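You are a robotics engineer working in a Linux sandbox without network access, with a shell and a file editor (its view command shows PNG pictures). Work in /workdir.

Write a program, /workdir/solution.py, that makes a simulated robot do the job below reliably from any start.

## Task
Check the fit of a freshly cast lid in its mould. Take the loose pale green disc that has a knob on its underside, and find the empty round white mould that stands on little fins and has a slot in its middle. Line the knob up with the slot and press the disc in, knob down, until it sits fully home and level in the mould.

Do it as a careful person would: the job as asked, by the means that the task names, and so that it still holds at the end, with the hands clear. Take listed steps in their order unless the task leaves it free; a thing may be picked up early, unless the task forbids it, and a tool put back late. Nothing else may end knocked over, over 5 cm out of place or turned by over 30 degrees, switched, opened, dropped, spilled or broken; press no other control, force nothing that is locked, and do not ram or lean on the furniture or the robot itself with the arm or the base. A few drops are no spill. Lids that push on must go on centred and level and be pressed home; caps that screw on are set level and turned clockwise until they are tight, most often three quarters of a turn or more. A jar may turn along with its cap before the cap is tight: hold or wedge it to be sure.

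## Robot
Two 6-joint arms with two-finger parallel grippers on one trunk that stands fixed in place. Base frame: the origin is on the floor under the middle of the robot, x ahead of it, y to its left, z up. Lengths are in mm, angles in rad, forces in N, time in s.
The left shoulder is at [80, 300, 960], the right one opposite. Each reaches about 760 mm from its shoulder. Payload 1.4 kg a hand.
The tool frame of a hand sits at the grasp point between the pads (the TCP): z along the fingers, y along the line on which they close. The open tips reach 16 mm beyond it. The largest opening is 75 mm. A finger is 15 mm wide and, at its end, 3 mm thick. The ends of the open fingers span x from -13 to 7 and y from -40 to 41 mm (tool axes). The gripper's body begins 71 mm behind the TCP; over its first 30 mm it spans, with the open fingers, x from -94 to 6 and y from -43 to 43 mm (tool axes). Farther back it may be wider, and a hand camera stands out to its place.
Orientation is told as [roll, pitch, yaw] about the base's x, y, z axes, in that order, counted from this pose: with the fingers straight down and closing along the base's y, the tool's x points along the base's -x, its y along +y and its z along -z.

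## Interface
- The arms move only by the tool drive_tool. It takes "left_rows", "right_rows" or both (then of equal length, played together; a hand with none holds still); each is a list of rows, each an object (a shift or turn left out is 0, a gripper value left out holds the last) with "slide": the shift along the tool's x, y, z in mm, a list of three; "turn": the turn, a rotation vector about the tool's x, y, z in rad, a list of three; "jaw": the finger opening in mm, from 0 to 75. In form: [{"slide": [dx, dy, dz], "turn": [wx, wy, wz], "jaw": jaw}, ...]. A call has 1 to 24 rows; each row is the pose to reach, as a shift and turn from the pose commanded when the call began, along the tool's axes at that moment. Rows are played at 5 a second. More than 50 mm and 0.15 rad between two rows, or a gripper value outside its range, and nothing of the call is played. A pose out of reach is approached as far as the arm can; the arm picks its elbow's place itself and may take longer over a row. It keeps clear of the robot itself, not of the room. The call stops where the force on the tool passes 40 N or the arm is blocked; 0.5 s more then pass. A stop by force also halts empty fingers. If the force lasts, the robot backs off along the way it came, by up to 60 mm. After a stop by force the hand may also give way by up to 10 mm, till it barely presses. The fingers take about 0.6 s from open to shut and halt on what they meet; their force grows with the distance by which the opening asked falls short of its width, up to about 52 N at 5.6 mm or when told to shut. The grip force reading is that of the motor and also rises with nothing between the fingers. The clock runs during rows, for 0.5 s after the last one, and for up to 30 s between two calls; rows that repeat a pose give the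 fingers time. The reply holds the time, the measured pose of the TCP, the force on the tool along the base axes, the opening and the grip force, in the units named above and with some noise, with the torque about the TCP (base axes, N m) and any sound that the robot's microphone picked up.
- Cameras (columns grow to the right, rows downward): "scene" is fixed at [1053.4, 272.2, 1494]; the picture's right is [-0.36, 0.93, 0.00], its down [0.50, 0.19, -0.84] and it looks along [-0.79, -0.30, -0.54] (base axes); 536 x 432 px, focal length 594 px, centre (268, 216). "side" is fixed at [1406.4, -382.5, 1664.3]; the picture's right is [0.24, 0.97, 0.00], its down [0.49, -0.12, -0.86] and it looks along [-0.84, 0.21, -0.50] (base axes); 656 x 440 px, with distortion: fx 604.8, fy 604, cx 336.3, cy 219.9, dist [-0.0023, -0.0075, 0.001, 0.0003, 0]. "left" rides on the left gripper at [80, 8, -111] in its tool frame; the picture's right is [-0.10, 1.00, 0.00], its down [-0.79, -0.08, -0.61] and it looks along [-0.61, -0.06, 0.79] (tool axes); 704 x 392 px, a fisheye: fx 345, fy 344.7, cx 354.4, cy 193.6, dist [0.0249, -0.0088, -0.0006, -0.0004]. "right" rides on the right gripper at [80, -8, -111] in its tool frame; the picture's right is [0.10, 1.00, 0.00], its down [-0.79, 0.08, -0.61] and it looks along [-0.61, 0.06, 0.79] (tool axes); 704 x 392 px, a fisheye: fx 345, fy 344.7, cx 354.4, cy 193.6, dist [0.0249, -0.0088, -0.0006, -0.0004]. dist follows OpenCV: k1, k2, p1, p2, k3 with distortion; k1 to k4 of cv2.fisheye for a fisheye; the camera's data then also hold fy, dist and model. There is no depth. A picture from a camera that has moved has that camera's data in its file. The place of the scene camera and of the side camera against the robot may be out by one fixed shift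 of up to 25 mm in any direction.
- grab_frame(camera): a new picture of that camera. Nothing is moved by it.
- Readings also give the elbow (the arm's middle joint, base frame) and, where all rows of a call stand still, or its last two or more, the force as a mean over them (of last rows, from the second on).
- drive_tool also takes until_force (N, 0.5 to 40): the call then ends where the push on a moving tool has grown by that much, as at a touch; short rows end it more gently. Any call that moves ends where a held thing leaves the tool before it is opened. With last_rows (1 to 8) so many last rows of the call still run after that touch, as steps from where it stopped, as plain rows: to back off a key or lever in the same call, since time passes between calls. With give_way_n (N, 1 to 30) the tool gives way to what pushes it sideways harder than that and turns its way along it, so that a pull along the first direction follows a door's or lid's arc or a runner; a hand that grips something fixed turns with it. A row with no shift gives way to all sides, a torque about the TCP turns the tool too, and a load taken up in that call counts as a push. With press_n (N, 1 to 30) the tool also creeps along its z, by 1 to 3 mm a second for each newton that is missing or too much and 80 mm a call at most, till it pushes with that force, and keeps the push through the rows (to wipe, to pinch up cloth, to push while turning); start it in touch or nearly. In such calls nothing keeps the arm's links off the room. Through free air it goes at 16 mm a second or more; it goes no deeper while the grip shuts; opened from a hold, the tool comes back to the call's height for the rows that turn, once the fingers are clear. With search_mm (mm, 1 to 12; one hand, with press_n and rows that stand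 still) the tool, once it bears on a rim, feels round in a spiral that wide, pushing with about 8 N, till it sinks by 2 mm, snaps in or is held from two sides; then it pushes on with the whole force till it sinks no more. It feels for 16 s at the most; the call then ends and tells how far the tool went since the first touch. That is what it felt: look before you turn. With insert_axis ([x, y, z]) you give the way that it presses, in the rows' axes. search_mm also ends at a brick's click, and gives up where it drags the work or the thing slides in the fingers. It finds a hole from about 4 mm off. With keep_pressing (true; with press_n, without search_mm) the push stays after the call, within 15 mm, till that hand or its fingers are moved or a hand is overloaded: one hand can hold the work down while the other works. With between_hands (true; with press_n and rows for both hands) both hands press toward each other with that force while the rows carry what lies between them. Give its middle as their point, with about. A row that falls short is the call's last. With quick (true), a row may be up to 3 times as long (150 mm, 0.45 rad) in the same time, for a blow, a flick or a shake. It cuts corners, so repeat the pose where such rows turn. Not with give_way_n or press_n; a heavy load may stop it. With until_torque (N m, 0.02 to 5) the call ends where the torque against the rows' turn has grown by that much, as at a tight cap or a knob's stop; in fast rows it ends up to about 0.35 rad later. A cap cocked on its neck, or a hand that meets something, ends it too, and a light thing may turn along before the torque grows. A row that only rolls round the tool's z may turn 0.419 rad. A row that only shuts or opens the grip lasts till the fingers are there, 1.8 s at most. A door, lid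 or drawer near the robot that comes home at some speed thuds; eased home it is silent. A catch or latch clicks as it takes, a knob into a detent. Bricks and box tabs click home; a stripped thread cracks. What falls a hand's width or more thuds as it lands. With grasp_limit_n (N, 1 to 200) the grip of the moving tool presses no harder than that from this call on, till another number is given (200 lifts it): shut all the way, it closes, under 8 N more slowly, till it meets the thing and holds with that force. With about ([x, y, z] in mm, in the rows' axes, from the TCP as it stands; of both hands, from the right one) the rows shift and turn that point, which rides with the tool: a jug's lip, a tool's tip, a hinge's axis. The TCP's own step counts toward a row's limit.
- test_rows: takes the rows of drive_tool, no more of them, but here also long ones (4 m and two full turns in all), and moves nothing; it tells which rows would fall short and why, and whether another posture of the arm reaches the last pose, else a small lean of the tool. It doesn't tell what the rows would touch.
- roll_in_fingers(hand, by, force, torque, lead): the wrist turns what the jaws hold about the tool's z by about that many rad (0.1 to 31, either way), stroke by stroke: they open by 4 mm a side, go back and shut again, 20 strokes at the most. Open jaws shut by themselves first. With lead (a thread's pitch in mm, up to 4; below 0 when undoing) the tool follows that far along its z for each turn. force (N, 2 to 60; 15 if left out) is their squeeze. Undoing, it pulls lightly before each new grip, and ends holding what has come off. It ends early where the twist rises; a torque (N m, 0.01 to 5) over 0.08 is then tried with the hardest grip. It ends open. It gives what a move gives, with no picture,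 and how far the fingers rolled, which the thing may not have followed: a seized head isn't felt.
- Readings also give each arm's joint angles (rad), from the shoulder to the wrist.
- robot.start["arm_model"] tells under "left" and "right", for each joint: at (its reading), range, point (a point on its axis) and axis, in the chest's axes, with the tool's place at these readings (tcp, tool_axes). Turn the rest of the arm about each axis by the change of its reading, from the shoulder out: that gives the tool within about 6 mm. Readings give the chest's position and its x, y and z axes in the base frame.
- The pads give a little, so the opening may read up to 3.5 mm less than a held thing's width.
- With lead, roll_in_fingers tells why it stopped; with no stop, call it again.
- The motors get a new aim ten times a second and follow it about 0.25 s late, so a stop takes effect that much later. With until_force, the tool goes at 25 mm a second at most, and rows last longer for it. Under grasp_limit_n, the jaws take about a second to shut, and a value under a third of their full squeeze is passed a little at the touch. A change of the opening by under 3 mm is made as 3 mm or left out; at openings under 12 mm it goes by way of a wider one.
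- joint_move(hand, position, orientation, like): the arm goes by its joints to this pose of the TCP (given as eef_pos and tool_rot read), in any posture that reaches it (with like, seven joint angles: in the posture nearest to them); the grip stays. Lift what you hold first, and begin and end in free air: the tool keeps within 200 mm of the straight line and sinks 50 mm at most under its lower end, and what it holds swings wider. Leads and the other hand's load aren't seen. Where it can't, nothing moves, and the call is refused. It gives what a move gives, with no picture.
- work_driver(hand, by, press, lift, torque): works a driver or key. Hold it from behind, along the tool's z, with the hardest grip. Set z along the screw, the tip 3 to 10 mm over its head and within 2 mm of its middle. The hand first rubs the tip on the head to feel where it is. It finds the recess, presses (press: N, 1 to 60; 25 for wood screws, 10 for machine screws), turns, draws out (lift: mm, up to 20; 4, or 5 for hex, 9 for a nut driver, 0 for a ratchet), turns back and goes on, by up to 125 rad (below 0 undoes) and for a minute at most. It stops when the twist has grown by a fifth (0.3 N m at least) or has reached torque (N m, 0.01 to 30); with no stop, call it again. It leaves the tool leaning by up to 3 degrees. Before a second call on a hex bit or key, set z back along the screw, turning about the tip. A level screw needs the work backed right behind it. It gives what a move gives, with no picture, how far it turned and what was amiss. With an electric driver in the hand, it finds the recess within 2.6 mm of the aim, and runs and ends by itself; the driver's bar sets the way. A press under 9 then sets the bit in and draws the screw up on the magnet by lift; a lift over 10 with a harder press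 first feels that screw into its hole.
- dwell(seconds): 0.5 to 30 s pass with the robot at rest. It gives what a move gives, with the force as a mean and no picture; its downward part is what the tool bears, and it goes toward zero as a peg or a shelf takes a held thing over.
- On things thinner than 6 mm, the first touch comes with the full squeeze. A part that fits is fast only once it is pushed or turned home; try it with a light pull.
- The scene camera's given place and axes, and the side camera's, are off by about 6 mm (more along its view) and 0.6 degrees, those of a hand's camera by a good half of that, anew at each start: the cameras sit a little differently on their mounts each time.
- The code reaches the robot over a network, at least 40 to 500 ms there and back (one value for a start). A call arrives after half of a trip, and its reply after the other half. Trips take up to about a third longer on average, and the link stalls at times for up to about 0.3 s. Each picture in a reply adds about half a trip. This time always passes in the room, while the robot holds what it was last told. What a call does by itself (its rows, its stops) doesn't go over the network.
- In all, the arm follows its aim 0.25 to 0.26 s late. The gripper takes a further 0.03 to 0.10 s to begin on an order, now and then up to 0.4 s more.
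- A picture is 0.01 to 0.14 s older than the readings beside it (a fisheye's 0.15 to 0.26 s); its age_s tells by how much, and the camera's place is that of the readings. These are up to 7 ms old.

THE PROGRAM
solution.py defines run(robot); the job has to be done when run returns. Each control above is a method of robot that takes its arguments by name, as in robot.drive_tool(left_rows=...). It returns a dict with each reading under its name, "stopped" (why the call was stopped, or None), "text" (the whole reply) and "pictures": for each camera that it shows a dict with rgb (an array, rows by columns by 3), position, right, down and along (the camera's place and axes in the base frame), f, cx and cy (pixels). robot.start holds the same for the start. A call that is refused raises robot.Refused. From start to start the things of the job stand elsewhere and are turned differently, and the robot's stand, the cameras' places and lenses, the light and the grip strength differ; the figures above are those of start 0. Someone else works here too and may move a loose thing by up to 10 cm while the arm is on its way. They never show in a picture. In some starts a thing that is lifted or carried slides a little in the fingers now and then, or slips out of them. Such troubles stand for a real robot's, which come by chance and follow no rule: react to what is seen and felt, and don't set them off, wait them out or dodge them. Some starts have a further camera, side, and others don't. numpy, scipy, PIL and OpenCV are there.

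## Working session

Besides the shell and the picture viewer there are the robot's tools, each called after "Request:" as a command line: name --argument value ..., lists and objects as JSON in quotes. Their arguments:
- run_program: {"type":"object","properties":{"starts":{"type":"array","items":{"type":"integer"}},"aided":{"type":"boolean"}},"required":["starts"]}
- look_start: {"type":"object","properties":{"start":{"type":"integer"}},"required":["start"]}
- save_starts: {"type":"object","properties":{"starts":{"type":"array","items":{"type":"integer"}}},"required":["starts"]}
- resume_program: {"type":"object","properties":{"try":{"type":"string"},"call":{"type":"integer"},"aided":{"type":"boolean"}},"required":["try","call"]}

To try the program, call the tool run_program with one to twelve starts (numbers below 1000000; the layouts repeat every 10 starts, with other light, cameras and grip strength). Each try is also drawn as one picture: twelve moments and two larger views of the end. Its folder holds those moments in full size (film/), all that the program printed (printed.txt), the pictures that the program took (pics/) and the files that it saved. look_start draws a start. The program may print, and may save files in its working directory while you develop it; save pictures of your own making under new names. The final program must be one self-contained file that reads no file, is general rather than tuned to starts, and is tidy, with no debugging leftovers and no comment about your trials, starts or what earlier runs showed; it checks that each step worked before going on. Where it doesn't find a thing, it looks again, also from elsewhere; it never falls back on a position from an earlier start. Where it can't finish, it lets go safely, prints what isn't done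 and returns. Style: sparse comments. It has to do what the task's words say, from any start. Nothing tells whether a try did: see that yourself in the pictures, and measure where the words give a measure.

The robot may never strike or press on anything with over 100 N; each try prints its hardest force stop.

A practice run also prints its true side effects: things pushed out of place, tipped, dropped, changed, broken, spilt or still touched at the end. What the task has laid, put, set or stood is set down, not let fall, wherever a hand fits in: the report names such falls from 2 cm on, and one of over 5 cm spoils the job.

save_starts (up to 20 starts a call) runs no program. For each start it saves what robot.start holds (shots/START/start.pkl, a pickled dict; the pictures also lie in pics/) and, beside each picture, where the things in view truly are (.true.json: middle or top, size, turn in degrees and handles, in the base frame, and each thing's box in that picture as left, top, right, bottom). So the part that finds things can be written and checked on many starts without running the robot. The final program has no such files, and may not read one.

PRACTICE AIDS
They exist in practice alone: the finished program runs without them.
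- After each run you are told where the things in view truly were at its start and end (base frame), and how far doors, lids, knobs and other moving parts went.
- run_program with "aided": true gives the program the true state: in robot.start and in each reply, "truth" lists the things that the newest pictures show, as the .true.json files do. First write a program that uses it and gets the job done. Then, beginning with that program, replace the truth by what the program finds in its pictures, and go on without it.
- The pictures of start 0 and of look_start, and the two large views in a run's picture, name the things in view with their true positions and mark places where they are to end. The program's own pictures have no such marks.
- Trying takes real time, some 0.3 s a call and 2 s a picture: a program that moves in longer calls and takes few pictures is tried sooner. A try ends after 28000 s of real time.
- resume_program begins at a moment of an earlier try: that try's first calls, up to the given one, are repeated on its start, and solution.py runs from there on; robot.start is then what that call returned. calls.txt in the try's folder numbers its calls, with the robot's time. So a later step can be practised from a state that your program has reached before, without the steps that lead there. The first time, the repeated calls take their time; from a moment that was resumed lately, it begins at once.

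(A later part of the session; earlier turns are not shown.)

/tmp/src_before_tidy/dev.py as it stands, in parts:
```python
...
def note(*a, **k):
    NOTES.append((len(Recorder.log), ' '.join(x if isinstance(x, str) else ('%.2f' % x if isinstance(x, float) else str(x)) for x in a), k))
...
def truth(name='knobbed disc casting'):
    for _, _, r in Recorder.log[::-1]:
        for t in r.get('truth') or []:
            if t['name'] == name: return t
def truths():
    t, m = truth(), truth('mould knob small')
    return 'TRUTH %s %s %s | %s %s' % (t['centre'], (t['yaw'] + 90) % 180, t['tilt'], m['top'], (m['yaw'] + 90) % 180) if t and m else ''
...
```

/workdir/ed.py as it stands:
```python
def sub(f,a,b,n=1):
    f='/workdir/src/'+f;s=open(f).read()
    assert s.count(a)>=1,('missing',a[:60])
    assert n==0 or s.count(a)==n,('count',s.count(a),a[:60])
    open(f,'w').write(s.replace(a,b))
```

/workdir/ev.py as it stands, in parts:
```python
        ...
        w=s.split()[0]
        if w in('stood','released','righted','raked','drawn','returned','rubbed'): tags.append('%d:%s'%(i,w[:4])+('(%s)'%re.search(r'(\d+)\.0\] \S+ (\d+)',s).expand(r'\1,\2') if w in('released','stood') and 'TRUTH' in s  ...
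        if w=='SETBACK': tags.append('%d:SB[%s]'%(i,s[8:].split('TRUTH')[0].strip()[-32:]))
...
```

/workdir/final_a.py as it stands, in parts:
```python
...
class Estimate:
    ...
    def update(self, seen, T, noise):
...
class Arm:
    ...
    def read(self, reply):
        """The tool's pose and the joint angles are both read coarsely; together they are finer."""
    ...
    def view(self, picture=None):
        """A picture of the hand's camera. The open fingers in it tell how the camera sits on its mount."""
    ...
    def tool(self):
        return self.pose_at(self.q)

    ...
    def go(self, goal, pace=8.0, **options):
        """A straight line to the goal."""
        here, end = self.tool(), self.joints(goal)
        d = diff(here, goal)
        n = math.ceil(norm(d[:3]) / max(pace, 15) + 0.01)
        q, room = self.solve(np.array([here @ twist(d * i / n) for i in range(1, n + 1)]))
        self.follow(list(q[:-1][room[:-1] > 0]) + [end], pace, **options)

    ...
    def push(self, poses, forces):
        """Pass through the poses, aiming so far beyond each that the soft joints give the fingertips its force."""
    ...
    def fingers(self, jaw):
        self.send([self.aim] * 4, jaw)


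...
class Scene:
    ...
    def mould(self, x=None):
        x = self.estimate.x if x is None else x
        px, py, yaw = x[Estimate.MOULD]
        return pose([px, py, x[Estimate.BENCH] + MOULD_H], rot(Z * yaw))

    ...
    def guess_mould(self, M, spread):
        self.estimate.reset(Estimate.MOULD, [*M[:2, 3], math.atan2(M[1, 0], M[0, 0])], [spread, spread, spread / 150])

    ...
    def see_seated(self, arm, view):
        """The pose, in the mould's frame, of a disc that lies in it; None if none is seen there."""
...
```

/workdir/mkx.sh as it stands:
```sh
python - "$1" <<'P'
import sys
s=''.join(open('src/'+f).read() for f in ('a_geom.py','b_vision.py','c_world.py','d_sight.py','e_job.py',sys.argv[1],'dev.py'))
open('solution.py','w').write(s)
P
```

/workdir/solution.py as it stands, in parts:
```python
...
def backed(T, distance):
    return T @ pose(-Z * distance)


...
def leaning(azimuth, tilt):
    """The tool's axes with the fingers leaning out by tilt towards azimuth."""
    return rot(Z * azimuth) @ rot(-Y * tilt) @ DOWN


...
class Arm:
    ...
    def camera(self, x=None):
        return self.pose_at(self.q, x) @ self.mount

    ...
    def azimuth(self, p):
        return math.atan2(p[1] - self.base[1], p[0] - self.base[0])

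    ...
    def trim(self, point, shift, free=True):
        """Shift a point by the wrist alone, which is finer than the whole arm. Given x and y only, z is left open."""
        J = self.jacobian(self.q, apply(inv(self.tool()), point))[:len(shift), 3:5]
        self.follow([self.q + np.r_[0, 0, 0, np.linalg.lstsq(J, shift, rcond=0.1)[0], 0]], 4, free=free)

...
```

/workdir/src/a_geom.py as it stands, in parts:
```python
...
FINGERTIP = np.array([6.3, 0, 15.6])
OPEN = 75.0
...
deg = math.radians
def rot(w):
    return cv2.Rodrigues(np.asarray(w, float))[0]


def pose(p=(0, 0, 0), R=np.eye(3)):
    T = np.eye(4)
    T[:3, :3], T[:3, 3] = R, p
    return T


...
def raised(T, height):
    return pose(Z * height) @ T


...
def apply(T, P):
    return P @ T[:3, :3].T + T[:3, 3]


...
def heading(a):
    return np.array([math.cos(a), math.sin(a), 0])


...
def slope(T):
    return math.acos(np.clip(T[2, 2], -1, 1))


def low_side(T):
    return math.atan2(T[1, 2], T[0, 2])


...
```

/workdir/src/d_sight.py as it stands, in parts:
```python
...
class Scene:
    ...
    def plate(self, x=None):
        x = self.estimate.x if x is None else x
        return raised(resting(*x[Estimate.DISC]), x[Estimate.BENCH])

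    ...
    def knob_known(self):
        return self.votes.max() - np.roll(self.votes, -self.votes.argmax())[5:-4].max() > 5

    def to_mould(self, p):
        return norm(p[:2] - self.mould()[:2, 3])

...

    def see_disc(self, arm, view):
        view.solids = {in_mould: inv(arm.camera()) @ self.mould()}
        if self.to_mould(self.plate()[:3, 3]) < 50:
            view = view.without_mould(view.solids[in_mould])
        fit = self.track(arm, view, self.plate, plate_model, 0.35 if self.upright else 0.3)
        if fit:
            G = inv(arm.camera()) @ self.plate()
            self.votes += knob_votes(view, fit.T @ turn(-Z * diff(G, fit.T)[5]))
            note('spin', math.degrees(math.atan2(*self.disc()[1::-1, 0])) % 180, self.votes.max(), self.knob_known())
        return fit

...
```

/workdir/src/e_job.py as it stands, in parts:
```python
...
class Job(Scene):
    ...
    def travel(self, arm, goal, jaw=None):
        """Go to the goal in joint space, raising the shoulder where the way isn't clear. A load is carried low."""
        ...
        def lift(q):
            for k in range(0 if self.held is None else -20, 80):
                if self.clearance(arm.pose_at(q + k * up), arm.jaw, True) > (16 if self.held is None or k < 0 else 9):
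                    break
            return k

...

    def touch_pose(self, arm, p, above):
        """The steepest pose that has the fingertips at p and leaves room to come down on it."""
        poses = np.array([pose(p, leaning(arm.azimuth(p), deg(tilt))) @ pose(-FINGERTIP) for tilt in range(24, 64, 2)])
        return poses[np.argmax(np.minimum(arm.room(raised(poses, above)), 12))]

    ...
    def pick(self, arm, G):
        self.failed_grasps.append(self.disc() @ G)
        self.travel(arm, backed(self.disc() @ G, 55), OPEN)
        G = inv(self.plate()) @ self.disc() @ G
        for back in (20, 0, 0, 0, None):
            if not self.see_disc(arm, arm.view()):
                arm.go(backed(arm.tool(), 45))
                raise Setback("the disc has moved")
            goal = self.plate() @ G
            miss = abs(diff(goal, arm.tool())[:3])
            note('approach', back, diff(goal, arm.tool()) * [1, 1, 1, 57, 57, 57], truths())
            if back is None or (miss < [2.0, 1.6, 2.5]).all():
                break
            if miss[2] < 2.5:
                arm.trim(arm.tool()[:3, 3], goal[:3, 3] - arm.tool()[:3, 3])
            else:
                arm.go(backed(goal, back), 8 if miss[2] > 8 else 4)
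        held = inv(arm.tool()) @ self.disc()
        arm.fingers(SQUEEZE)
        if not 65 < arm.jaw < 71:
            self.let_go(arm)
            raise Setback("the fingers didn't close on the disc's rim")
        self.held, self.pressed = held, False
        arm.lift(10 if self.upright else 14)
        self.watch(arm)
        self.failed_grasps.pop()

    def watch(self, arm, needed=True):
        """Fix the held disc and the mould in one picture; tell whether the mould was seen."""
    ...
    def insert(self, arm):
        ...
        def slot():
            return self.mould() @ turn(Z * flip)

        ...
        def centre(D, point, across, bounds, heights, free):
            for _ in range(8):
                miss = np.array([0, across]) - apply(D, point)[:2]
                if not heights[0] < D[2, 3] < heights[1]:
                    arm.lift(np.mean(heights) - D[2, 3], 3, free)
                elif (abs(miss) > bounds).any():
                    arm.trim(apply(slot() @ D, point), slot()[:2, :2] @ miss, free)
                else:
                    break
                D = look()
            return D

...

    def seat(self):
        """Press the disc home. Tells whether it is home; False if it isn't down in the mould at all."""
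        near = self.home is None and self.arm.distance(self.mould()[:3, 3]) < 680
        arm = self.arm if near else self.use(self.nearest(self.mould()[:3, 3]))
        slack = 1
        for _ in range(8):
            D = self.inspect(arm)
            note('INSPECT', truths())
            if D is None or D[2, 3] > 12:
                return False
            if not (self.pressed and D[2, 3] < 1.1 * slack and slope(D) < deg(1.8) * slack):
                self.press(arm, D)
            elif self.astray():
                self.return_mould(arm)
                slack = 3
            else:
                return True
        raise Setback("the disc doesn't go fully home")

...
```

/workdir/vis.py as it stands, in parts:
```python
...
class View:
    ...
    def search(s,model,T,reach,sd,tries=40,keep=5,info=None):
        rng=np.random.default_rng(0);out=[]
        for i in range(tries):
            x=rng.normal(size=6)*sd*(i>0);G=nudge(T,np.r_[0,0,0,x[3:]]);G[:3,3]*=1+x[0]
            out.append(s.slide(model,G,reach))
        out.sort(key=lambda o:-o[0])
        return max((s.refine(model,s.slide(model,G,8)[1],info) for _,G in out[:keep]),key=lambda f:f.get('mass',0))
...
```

View /workdir/v/a.png

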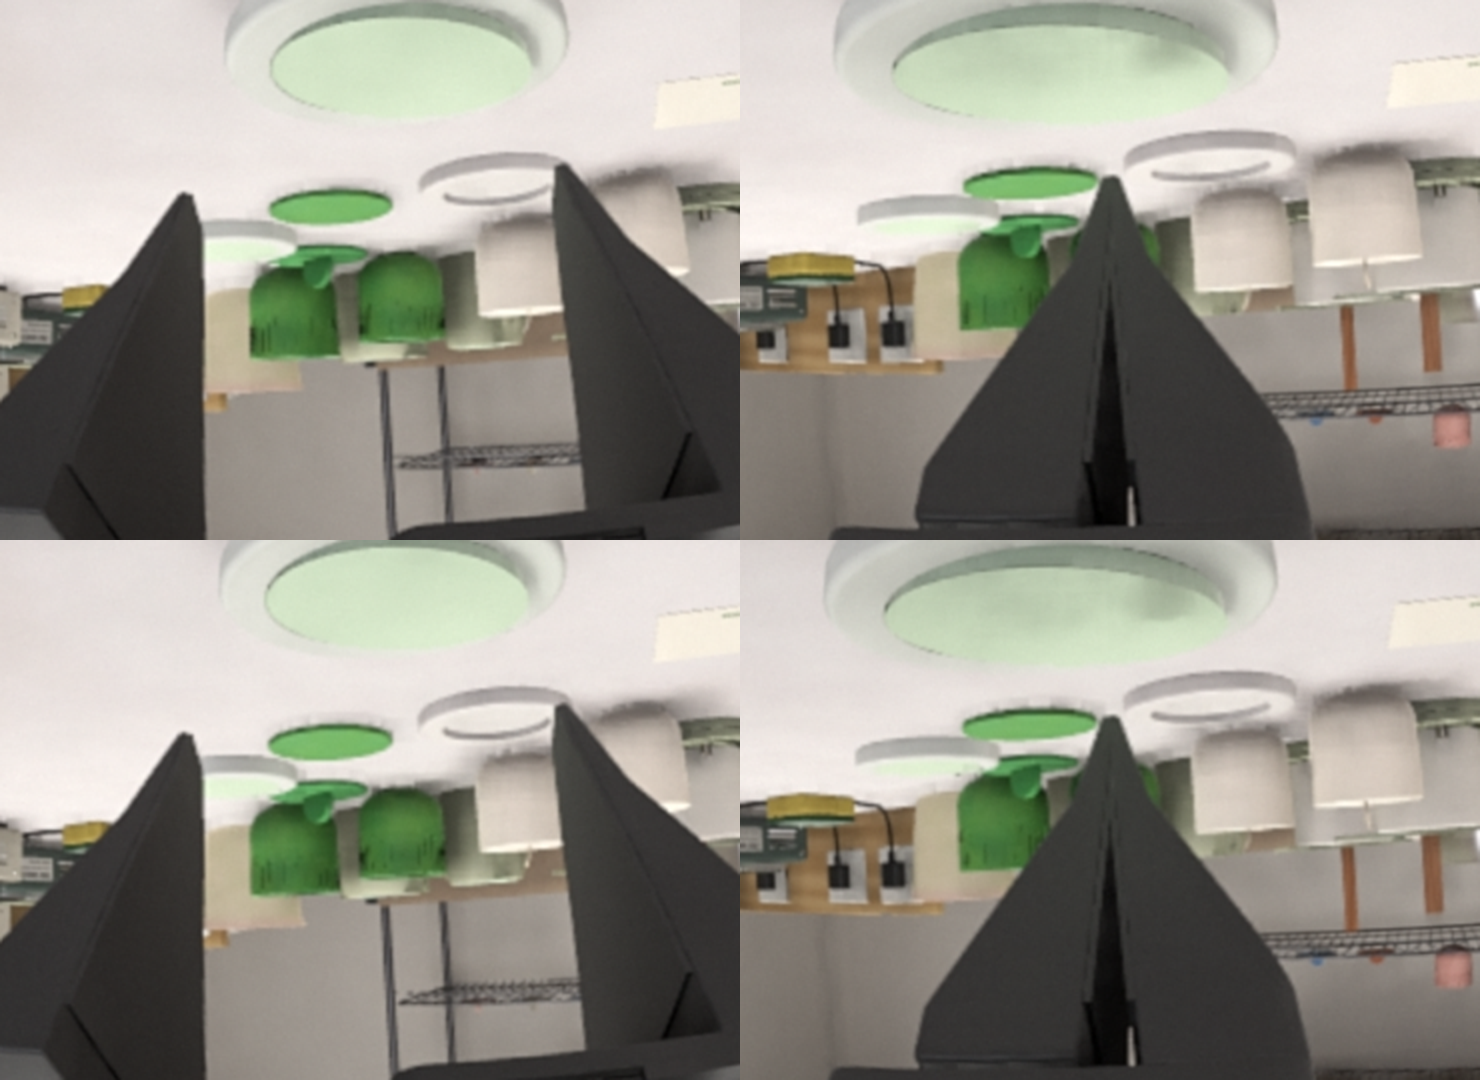

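```bash
cd /workdir && cat > src/x9.py <<'E'
_run2 = run
def run(robot):
    robot.start.setdefault('pictures', {}).update(scene=None, side=None)
    _run2(robot)
PLAN = [(6, 4), (9, 5), (12, 6), (12, 9)]
def press(self, arm, D):
    self.count = getattr(self, 'count', -1) + 1
    if self.count >= len(PLAN) or slope(D) < deg(1.5): raise SystemExit
    down_n, side_n = PLAN[self.count]
    way = heading(low_side(self.mould() @ D))
    p = apply(self.mould(), D[:3, 3]) - 10 * way + Z * 10 * math.sin(slope(D))
    T = self.touch_pose(arm, p, 22)
    self.travel(arm, raised(T, 20), 0)
    self.see_seated(arm, arm.view())
    arm.go(raised(T, 1), 4, free=False)
    note('X touch', apply(arm.tool(), FINGERTIP) - p, arm.reply[arm.side + '_wrist_force'], truths())
    arm.push([T] * 4, [-f * down_n * Z for f in (0.3, 0.7, 1, 1)])
    note('X down', down_n, apply(arm.tool(), FINGERTIP) - p, arm.reply[arm.side + '_wrist_force'], truths())
    for r in (0.33, 0.66, 1):
        arm.push([pose(r * 3 * way) @ T] * 3, [side_n * r * way - down_n * Z] * 3)
        arm.view()
        note('X rub', side_n * r, apply(arm.tool(), FINGERTIP) - p, arm.reply[arm.side + '_wrist_force'], truths())
    arm.push([arm.tool()] * 3, [-f * Z for f in (6, 3, 0)])
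    arm.lift(25)
    self.pressed = True
Job.press = press
E
sh mkx.sh x9.py
```

```text
(no output)
```

Request:
resume_program --try "027_start303" --call 240 --aided true

```text
start 303: the program ran to its end; ended at 949 s after 133 calls; force stops 0; side effects: none; picture: runs/028_start303/film.png
truly, at the start (base frame, mm): knobbed disc casting middle [561.0, -104.0, 913.0], turned -34.0 degrees; mould knob small top [677.0, 41.0, 930.0], turned -175.0 degrees; finishing drawer middle [703.0, -390.0, 775.0], slid to 0.0 (shut 0.0, open 360.0); mould drawer middle [703.0, 190.0, 775.0], slid to 0.0 (shut 0.0, open 360.0); small finned lid mould middle [677.0, 41.0, 917.0], turned -175.0 degrees; ink pad middle [799.0, 305.0, 907.0], turned -90.0 degrees; thank-you card middle [805.0, 175.0, 900.0], turned -96.0 degrees
truly, at the end (base frame, mm): knobbed disc casting middle [631.0, 62.0, 925.0], turned 8.0 degrees; mould knob small top [631.0, 60.0, 930.0], turned -172.0 degrees; small finned lid mould middle [631.0, 60.0, 917.0], turned -172.0 degrees
truly, parts that move: finishing drawer slides from 0 (shut) to 360 (open) mm: 0 at the start, 0 to 0 on the way, 0 at the end; mould drawer slides from 0 (shut) to 360 (open) mm: 0 at the start, 0 to 0 on the way, 0 at the end; ink pad lid turns from 0 (shut) to 180 (open) degrees: 180 at the start, 180 to 180 on the way, 180 at the end; small stand spiral plate turns from -25 (shut) to 40 (open) degrees: 0 at the start, 0 to 0 on the way, 0 at the end; vibrator switch turns from 0 (shut) to 50 (open) degrees: -0 at the start, -0 to -0 on the way, -0 at the end
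Setback: the mould isn't to be seen
Setback: the mould isn't to be seen
Setback: the mould isn't to be seen
Setback: the mould isn't to be seen
Setback: the mould isn't to be seen
Setback: the mould isn't to be seen
Setback: the mould isn't to be seen
Setback: the mould isn't to be seen
Not done: the disc isn't home in the mould.
```

```bash
cd /workdir && cat > src/seed.py <<'E'
def run(robot):
    robot.start.setdefault('pictures', {}).update(scene=None, side=None)
    job = Job(robot)
    arm = job.arm
    arm.lift(30); arm.fingers(OPEN); arm.view()
    m = truth('mould knob small')
    job.guess_mould(pose(m['top'], rot(Z * deg(m['yaw'] + 90))), 4)
    job.last_seen = job.mould()[:3, 3]
    try: print('seat', job.seat())
    except (Setback, SystemExit) as s: print('ended', s)
E
python3 - <<'E'
s=open('/workdir/src/x9.py').read()
s=s[s.index('PLAN'):]
open('/workdir/src/x9.py','w').write(open('/workdir/src/seed.py').read()+s)
E
sh mkx.sh x9.py
```

```text
(no output)
```

Request:
resume_program --try "027_start303" --call 240 --aided true

```text
start 303: the program ran to its end; ended at 637 s after 39 calls; force stops 0; side effects: none; picture: runs/029_start303/film.png
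truly, at the start (base frame, mm): knobbed disc casting middle [561.0, -104.0, 913.0], turned -34.0 degrees; mould knob small top [677.0, 41.0, 930.0], turned -175.0 degrees; finishing drawer middle [703.0, -390.0, 775.0], slid to 0.0 (shut 0.0, open 360.0); mould drawer middle [703.0, 190.0, 775.0], slid to 0.0 (shut 0.0, open 360.0); small finned lid mould middle [677.0, 41.0, 917.0], turned -175.0 degrees; ink pad middle [799.0, 305.0, 907.0], turned -90.0 degrees; thank-you card middle [805.0, 175.0, 900.0], turned -96.0 degrees
truly, at the end (base frame, mm): knobbed disc casting middle [631.0, 62.0, 925.0], turned 8.0 degrees; mould knob small top [631.0, 60.0, 930.0], turned -172.0 degrees; small finned lid mould middle [631.0, 60.0, 917.0], turned -172.0 degrees; thank-you card middle [805.0, 175.0, 900.0], turned -96.0 degrees; mould drawer middle [703.0, 190.0, 775.0], slid to 0.0 (shut 0.0, open 360.0); small flat lid mould middle [873.0, 20.0, 905.0], turned -90.0 degrees; flat pot lid middle [868.0, -95.0, 903.0], turned -90.0 degrees; ink pad middle [799.0, 305.0, 907.0], turned -90.0 degrees; small candle middle [938.0, 97.0, 933.0], turned 10.0 degrees; ink pad lid middle [872.0, 305.0, 903.0], turned to 180.0 degrees (shut 0.0, open 180.0); flat disc casting middle [902.0, -209.0, 912.0], turned -90.0 degrees; large flat lid mould middle [902.0, -209.0, 907.0], turned -90.0 degrees; large candle middle [1021.0, -4.0, 937.0], turned -75.0 degrees; small candle mould middle [1044.0, 137.0, 950.0], turned -104.0 degrees; wooden wick middle [1045.0, 134.0, 984.0], turned -91.0 degrees; wick bar middle [1045.0, 134.0, 987.0], turned -91.0 degrees
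truly, parts that move: finishing drawer slides from 0 (shut) to 360 (open) mm: 0 at the start, 0 to 0 on the way, 0 at the end; mould drawer slides from 0 (shut) to 360 (open) mm: 0 at the start, 0 to 0 on the way, 0 at the end; ink pad lid turns from 0 (shut) to 180 (open) degrees: 180 at the start, 180 to 180 on the way, 180 at the end
ended the left arm was stopped: stopped in row 4 (left hand): the arm was blocked (hand on something outside); the commanded pose is now the measured one
```

```bash
cd /workdir && grep -E "^[0-9]+ (X|seated|INSPECT|mould_model)" $(ls -d runs/* | tail -1)/notes.txt | cut -c1-170
```

```text
8 mould_model score 0.61 seen 0.31 px 83.16 odd 1.35 [-2.05  1.32 -8.29 -1.41  1.42 -0.22]
8 seated 0.76 0.85 [-0.97  0.55  2.74] 4.44 -84.64
8 INSPECT TRUTH [631.0, 62.0, 925.0] 98.0 5 | [631.0, 60.0, 930.0] 98.0
10 mould_model score 0.59 seen 0.39 px 9.43 odd 1.88 [-0.08  1.87  0.83 -0.26 -0.03  0.01]
10 seated 0.67 0.90 [-0.51  0.37  3.03] 4.53 -77.16
11 X touch [ 0.22 -0.39  3.57] [-4.3, 1.2, -1.7] TRUTH [631.0, 62.0, 925.0] 98.0 5 | [631.0, 60.0, 930.0] 98.0
12 X down 6 [ 0.95 -1.81 -1.48] [2.7, -2.1, 7.2] TRUTH [631.0, 62.0, 925.0] 98.0 5 | [631.0, 60.0, 930.0] 98.0
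14 X rub 1.32 [ -2.69 -11.61  -2.03] [-4.9, 2.7, 4.2] TRUTH [631.0, 62.0, 925.0] 98.0 5 | [631.0, 60.0, 930.0] 98.0
16 X rub 2.64 [ -6.61 -19.87  -2.36] [-0.8, 0.6, 6.1] TRUTH [631.0, 62.0, 925.0] 98.0 5 | [631.0, 60.0, 930.0] 98.0
18 X rub 4 [ -9.68 -30.75  -3.02] [-1.9, 1.2, 4.3] TRUTH [631.0, 62.0, 925.0] 98.0 5 | [631.0, 60.0, 930.0] 98.0
22 mould_model score 0.58 seen 0.40 px 12.27 odd 0.19 [-0.38 -0.65 -0.61 -0.14  0.16  0.18]
22 seated 0.72 0.87 [-0.89  0.52  2.75] 4.63 -83.63
22 INSPECT TRUTH [631.0, 62.0, 925.0] 98.0 5 | [631.0, 60.0, 930.0] 98.0
24 mould_model score 0.57 seen 0.40 px 8.92 odd 0.80 [ 1.09  0.58  1.3   0.04 -0.11 -0.17]
24 seated 0.66 0.89 [-0.72  0.52  2.98] 4.72 -82.39
25 X touch [ 1.56 -0.66  0.55] [0.9, -0.6, -0.2] TRUTH [631.0, 62.0, 925.0] 98.0 5 | [631.0, 60.0, 930.0] 98.0
26 X down 9 [ 0.49 -0.5  -2.82] [1.2, 0.1, 8.9] TRUTH [631.0, 62.0, 925.0] 98.0 5 | [631.0, 60.0, 930.0] 98.0
28 X rub 1.65 [ -1.9  -13.06  -3.7 ] [-4.5, 0.5, 7.2] TRUTH [631.0, 62.0, 925.0] 98.0 5 | [631.0, 60.0, 930.0] 98.0
30 X rub 3.30 [ -6.88 -24.94  -4.32] [-2.1, -0.3, 7.9] TRUTH [631.0, 62.0, 925.0] 98.0 5 | [631.0, 60.0, 930.0] 98.0
32 X rub 5 [-11.26 -38.11  -5.53] [-2.3, 0.6, 6.8] TRUTH [631.0, 62.0, 925.0] 98.0 6 | [631.0, 60.0, 930.0] 98.0
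36 mould_model score 0.53 seen 0.40 px 12.40 odd 1.28 [-1.91 -0.1  -0.84 -0.71  0.25 -0.16]
36 seated 0.70 0.86 [-0.92  0.52  3.01] 4.59 -91.97
36 INSPECT TRUTH [631.0, 62.0, 925.0] 98.0 5 | [631.0, 60.0, 930.0] 98.0
38 mould_model score 0.62 seen 0.35 px 9.18 odd 0.32 [ 0.98  0.07  0.65  0.01 -0.1  -0.2 ]
38 seated 0.65 0.90 [-0.53  0.39  3.06] 4.40 -80.81
39 X touch [1.83 0.41 2.46] [-7.7, 2.2, -2.7] TRUTH [631.0, 62.0, 925.0] 98.0 5 | [631.0, 60.0, 930.0] 98.0
```

```bash
cd /workdir && cp src/seed.py src/x9.py && cat >> src/x9.py <<'E'
def press(self, arm, D):
    self.count = getattr(self, 'count', -1) + 1
    if self.count >= 4 or slope(D) < deg(1.5): raise SystemExit
    way = heading(low_side(self.mould() @ D))
    p = self.mould()[:3, 3] - 43 * way
    T = self.touch_pose(arm, p, 22)
    self.travel(arm, raised(T, 20), 0)
    self.see_seated(arm, arm.view())
    p = self.mould()[:3, 3] - 43 * way
    T = self.touch_pose(arm, p, 22)
    arm.go(raised(T, 1), 4, free=False)
    arm.view()
    note('X touch', apply(arm.tool(), FINGERTIP) - p, arm.reply[arm.side + '_wrist_force'], truths())
    arm.push([T] * 3, [-Z] * 3)
    arm.view()
    note('X down', apply(arm.tool(), FINGERTIP) - p, arm.reply[arm.side + '_wrist_force'], truths())
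    for r in (4, 8, 12, 16):
        arm.push([pose(r * way) @ T] * 3, [0.4 * way - Z] * 3)
        arm.view()
        note('X rub', r, apply(arm.tool(), FINGERTIP) - p, arm.reply[arm.side + '_wrist_force'], truths())
    arm.push([arm.tool()] * 3, [-f * Z for f in (3, 3, 0)])
    arm.lift(25)
    self.pressed = True
Job.press = press
E
sh mkx.sh x9.py
```

```text
(no output)
```

Request:
resume_program --try "027_start303" --call 240 --aided true

```text
start 303: the program ran to its end; ended at 607 s after 25 calls; force stops 0; side effects: none; picture: runs/030_start303/film.png
truly, at the start (base frame, mm): knobbed disc casting middle [561.0, -104.0, 913.0], turned -34.0 degrees; mould knob small top [677.0, 41.0, 930.0], turned -175.0 degrees; finishing drawer middle [703.0, -390.0, 775.0], slid to 0.0 (shut 0.0, open 360.0); mould drawer middle [703.0, 190.0, 775.0], slid to 0.0 (shut 0.0, open 360.0); small finned lid mould middle [677.0, 41.0, 917.0], turned -175.0 degrees; ink pad middle [799.0, 305.0, 907.0], turned -90.0 degrees; thank-you card middle [805.0, 175.0, 900.0], turned -96.0 degrees
truly, at the end (base frame, mm): knobbed disc casting middle [631.0, 60.0, 922.0], turned 8.0 degrees; mould knob small top [631.0, 59.0, 930.0], turned -172.0 degrees; small finned lid mould middle [631.0, 59.0, 917.0], turned -172.0 degrees; thank-you card middle [805.0, 175.0, 900.0], turned -96.0 degrees; mould drawer middle [703.0, 190.0, 775.0], slid to 0.0 (shut 0.0, open 360.0); small flat lid mould middle [873.0, 20.0, 905.0], turned -90.0 degrees; ink pad middle [799.0, 305.0, 907.0], turned -90.0 degrees; flat pot lid middle [868.0, -95.0, 903.0], turned -90.0 degrees; small candle middle [938.0, 97.0, 933.0], turned 10.0 degrees; ink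 pad lid middle [872.0, 305.0, 903.0], turned to 180.0 degrees (shut 0.0, open 180.0); flat disc casting middle [902.0, -209.0, 912.0], turned -90.0 degrees; large flat lid mould middle [902.0, -209.0, 907.0], turned -90.0 degrees; large candle middle [1021.0, -4.0, 937.0], turned -75.0 degrees
truly, parts that move: finishing drawer slides from 0 (shut) to 360 (open) mm: 0 at the start, 0 to 0 on the way, 0 at the end; mould drawer slides from 0 (shut) to 360 (open) mm: 0 at the start, 0 to 0 on the way, 0 at the end; ink pad lid turns from 0 (shut) to 180 (open) degrees: 180 at the start, 180 to 180 on the way, 180 at the end
seat True
```

```bash
cd /workdir && grep -E "^[0-9]+ (X|seated|INSPECT|mould_model)" $(ls -d runs/* | tail -1)/notes.txt | cut -c1-170
```

```text
8 mould_model score 0.57 seen 0.35 px 83.79 odd 0.65 [-2.7   1.76 -7.27 -1.13  0.77 -0.49]
8 seated 0.77 0.84 [-0.98  0.55  2.38] 5.07 -81.86
8 INSPECT TRUTH [631.0, 62.0, 925.0] 98.0 5 | [631.0, 60.0, 930.0] 98.0
10 mould_model score 0.50 seen 0.45 px 7.89 odd 3.19 [ 2.55  0.88 -0.76 -0.53  0.5   0.41]
10 seated 0.66 0.91 [-0.36  0.35  3.08] 4.33 -80.20
12 X touch [0.5  1.   1.97] [-9.1, 3.7, -3.7] TRUTH [631.0, 62.0, 925.0] 98.0 5 | [631.0, 60.0, 930.0] 98.0
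14 X down [-1.04  0.62  1.72] [-4.7, 2.4, -1.1] TRUTH [631.0, 62.0, 925.0] 98.0 5 | [631.0, 60.0, 930.0] 98.0
16 X rub 4 [-1.03 -0.87  1.77] [1.0, 0.9, 2.6] TRUTH [631.0, 62.0, 925.0] 98.0 5 | [631.0, 60.0, 930.0] 98.0
18 X rub 8 [-1.29 -2.89  1.75] [-6.4, 3.4, -1.5] TRUTH [631.0, 62.0, 925.0] 98.0 5 | [631.0, 60.0, 930.0] 98.0
20 X rub 12 [ -2.41 -11.12   1.61] [-6.0, 2.7, -0.5] TRUTH [631.0, 60.0, 922.0] 98.0 0 | [631.0, 59.0, 930.0] 98.0
22 X rub 16 [ -1.33 -12.3    1.72] [-5.9, 3.9, 0.1] TRUTH [631.0, 60.0, 922.0] 98.0 0 | [631.0, 59.0, 930.0] 98.0
26 mould_model score 0.56 seen 0.45 px 11.30 odd 1.11 [-1.96  1.08  0.21 -0.46  0.3   0.12]
26 seated 0.88 0.66 [ 0.04 -0.02  0.24] 0.04 5.68
26 INSPECT TRUTH [631.0, 60.0, 922.0] 98.0 0 | [631.0, 59.0, 930.0] 98.0
```

```bash
cd /workdir && cat > sp2.py <<'E'
import glob,re,numpy as np
rows=[]
for f in sorted(glob.glob('runs/0*/notes.txt')):
    if int(f[5:8])<16: continue
    seq=[]
    for l in open(f):
        w=l.split()
        if len(w)<2: continue
        if w[1]=='REL' and 'TRUTH' in l:
            m=re.search(r'\[(.*?)\] \[(.*?)\] TRUTH \[.*?\] (\S+) \S+ \| \[.*?\] (\S+)',l)
            tip=[float(x) for x in m.group(1).split()];a=[float(x) for x in m.group(2).split()]
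            seq.append(((a[2]-(float(m.group(3))-float(m.group(4)))+90)%180-90,tip[2]))
        if w[1] in('released','SETBACK') and seq:
            rows.append((f[5:-10],w[1],[round(s[0],1) for s in seq]));seq=[]
e=np.array([[r[2][0],r[2][min(3,len(r[2])-1)],r[2][-1]] for r in rows])
print(len(e),np.median(abs(e),0),np.percentile(abs(e),90,0),abs(e).max(0))
for r in rows:
    if max(map(abs,r[2]))>3.5: print(r)
print(np.bincount([len(r[2]) for r in rows if r[1]=='released']))
E
python3 sp2.py; python3 ov.py 027_start303 3.0 110 112 114 116
```

```text
72 [0.95 1.   1.1 ] [3.57 3.47 3.59] [10.5  9.5  8.8]
('017_start30', 'released', [-2.7, -2.2, -3.1, -3.2, -3.7, -3.6, -3.0, -3.0, -3.0, -2.9, -3.2, -3.5, -3.6])
('018_start63', 'released', [3.6, 3.1, 2.9, 3.5, 2.7, 2.2, 1.9, 2.8])
('019_start70', 'released', [3.3, 4.1, 3.8, 3.7, 3.1, 1.8, 0.9, 0.6, 0.2, 0.1])
('019_start75', 'SETBACK', [-3.8, -3.1, -3.0, -3.1, -3.0, -3.0, -3.0, -3.0, -3.1, -3.0, -3.0, -3.0, -3.0, -3.0, -3.0, -3.1, -3.0, -4.0, -3.1, -3.1, -3.0, -3.0, -3.1, -4.0, -4.0, -4.0, -4.0, -4.0, -4.0, -3.9, -3.8, -3.9, -3.8, -4.1, -4.0, -4.0, -4.0, -4.0, -4.0, -4.0, -4.0, -4.0, -4.0, -3.9, -4.0, -3.9])
('019_start75', 'SETBACK', [-3.9, -4.0, -3.9, -3.8, -3.8, -4.1, -3.8, -3.8, -3.8, -3.8, -3.8, -3.8, -3.8, -4.0, -4.0, -4.0, -4.0, -4.0, -4.1, -4.0, -4.0, -4.0, -4.1, -4.1, -3.9, -3.9, -3.9, -3.9, -4.0, -4.0, -4.4, -4.2, -4.2, -4.1, -4.6, -4.7, -4.7, -3.8, -4.2, -3.8, -3.8, -4.0, -4.0, -4.0, -4.0, -4.1, -4.1, -4.0, -4.1])
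('019_start75', 'SETBACK', [-4.1, -4.1, -4.1, -4.1, -4.1, -4.1, -4.2, -4.2, -4.1, -5.1, -4.1, -4.2, -4.2, -5.0, -5.0, -4.9, -4.9, -4.9, -4.2, -4.8, -5.0, -5.0, -5.0, -5.1, -5.2, -4.3, -4.3, -4.9, -4.3, -4.4, -4.4, -5.1, -5.1, -5.1, -5.1, -5.1, -5.1, -5.1, -5.1, -5.1, -5.1, -5.2])
('019_start75', 'SETBACK', [-4.8, -5.2, -5.0, -5.0, -4.9, -5.0, -5.0, -5.0, -5.0, -5.1, -5.1, -5.1, -5.2, -4.8, -5.2, -5.2, -5.2, -5.1, -5.1, -5.1, -5.0, -5.3, -4.9, -5.1, -5.1, -5.1, -5.0, -5.0, -5.1, -5.4, -5.2, -5.2, -5.2, -5.2, -5.2, -5.2, -5.2, -5.2, -5.2, -5.0, -5.3, -5.4, -5.4, -5.4, -4.8, -4.9, -4.9, -4.8, -4.8, -5.7, -5.0, -5.0, -5.0, -5.1, -5.0, -5.0])
('020_start88', 'released', [2.2, 2.1, 2.4, 2.5, 1.7, 3.1, 3.6])
('020_start95', 'released', [-3.9, -4.2, -3.9, -4.2, -4.9, -5.8, -6.0, -6.4, -5.7])
('022_start68', 'released', [-4.3, -4.8, -4.1, -4.4, -3.4, -3.3])
('027_start303', 'SETBACK', [-10.5, -10.1, -9.5, -9.5, -9.5, -9.1, -8.9, -8.8, -8.8, -8.9, -9.0, -9.8, -8.3, -7.5, -8.6, -8.7, -8.0, -8.2, -8.4, -9.1, -9.9, -9.4, -8.6, -8.1, -8.5, -8.9, -8.5, -9.1, -8.8])
[ 0  0  0  0  2  7 11 11 11  3  5  1  5  4  0  0  2  0  0  0  0  0  0  0
  0  0  0  0  1  0  0  0  0  0  0  0  0  0  0  0  0  1]
```

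View /workdir/v/a.png

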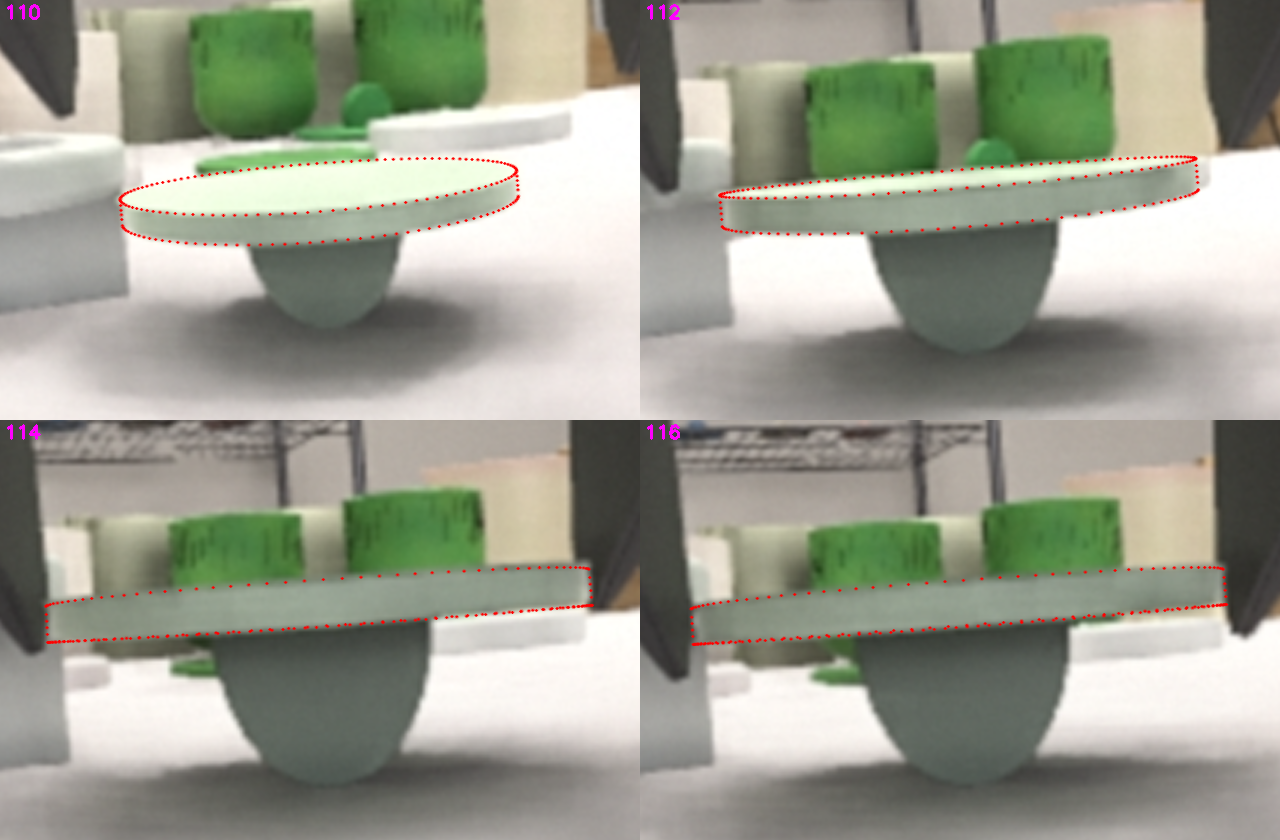

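```bash
cd /workdir && cp -r src src_b && python3 - <<'E'
from ed import sub
sub('d_sight.py','''    def see_disc(self, arm, view):''','''    def see_disc(self, arm, view, vote=True):''')
sub('d_sight.py','''        if fit:
            G = inv(arm.camera()) @ self.plate()''','''        if fit and vote:
            G = inv(arm.camera()) @ self.plate()''')
sub('e_job.py','''            if not self.see_disc(arm, arm.view()):
                arm.go(backed(arm.tool(), 45))''','''            # Close pictures, all from one side, tell the knob's direction less well than those taken before.
            if not self.see_disc(arm, arm.view(), vote=back == 20 or not self.knob_known()):
                arm.go(backed(arm.tool(), 45))''')
sub('e_job.py','''    def touch_pose(self, arm, p, above):
        """The steepest pose that has the fingertips at p and leaves room to come down on it."""
        poses = np.array([pose(p, leaning(arm.azimuth(p), deg(tilt))) @ pose(-FINGERTIP) for tilt in range(24, 64, 2)])
''','''    def touch_pose(self, arm, p, above, least=24):
        """The steepest pose that has the fingertips at p and leaves room to come down on it."""
        poses = np.array([pose(p, leaning(arm.azimuth(p), deg(t))) @ pose(-FINGERTIP) for t in range(least, 64, 2)])
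''')
s=open('src/e_job.py').read()
a=s.index('    def press(self, arm, D):'); b=s.index('    def seat(self):')
s=s[:a]+'''    def touch(self, arm, offset, least=24):
        """Bring the shut fingers down to that offset from the middle of the mould's top."""
        self.travel(arm, raised(self.touch_pose(arm, self.mould()[:3, 3] + offset, 22, least), 20), 0)
        self.see_seated(arm, arm.view())
        T = self.touch_pose(arm, self.mould()[:3, 3] + offset, 22, least)
        arm.go(raised(T, 1), 4, free=False)
        return T

    def nudge(self, arm, way):
        """Slide the raised edge of a cocked disc off the rim. Pushing outwards, the fingers lean to get behind it."""
        outwards = way @ heading(arm.azimuth(self.mould()[:3, 3]))
        T = self.touch(arm, -43 * way, int(np.clip(24 + 50 * outwards, 24, 58)))
        note('touched', outwards, apply(arm.tool(), FINGERTIP) - apply(T, FINGERTIP), truths())
        slide = np.clip(np.arange(-2, 20), 0, 16)
        arm.push([pose(s * way) @ T for s in slide], [0.4 * way * (s > 0) - Z for s in slide])
        note('nudged', apply(arm.tool(), FINGERTIP) - apply(T, FINGERTIP), truths())
        arm.lift(25)

    def press(self, arm, height):
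        T = self.touch(arm, height * Z)
        arm.push([T] * 10, [-force * Z for force in (1, 2, 3, 4, 5, 6, 6, 6, 3, 0)])
        note('pressed', apply(arm.tool(), FINGERTIP) - apply(T, FINGERTIP), truths())
        arm.lift(25)
        self.pressed = True

'''+s[b:]
s=s.replace('''                self.press(arm, D)
''','''                if slope(D) > deg(2.5):
                    self.nudge(arm, heading(low_side(self.mould() @ D)))
                self.press(arm, D[2, 3])
''')
s=s.replace('''                if not heights[0] < D[2, 3] < heights[1]:
                    arm.lift(np.mean(heights) - D[2, 3], 3, free)
                elif (abs(miss) > bounds).any():
                    arm.trim(apply(slot() @ D, point), slot()[:2, :2] @ miss, free)
                else:
                    break
''','''                if (abs(miss) <= bounds).all() and D[2, 3] < heights[1]:
                    break
                if heights[0] < D[2, 3] < heights[1]:
                    arm.trim(apply(slot() @ D, point), slot()[:2, :2] @ miss, free)
                else:
                    arm.lift(np.mean(heights) - D[2, 3], 3, free)
''')
open('src/e_job.py','w').write(s)
E
sed -i "s/'returned','rubbed')/'returned','rubbed','nudged','pressed')/" ev.py
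cat > src/x10.py <<'E'
_let_go = Job.let_go
def let_go(self, arm):
    if self.held is not None and not getattr(self, 'staged', False) and self.to_mould((arm.tool() @ self.held)[:3, 3]) < 10 and arm.jaw > 64:
        self.staged = True
        rng = np.random.default_rng(int(np.asarray(self.robot.start['pictures']['scene']['rgb']).sum()))
        along = rng.choice([-1, 1]) * 2.6
        for _ in range(5):
            D = inv(self.mould()) @ arm.tool() @ self.held
            if abs(along - D[0, 3]) < 0.6: break
            if D[2, 3] < 7: arm.lift(9 - D[2, 3], 3)
            else: arm.trim((arm.tool() @ self.held)[:3, 3], self.mould()[:2, :2] @ [along - D[0, 3], 0], False)
            self.watch(arm)
        note('X staged', along, D[:3, 3], truths())
    _let_go(self, arm)
Job.let_go = let_go
E
sh mkx.sh x10.py; python3 -c "compile(open('solution.py').read(),'s','exec')"
```

```text
(no output)
```

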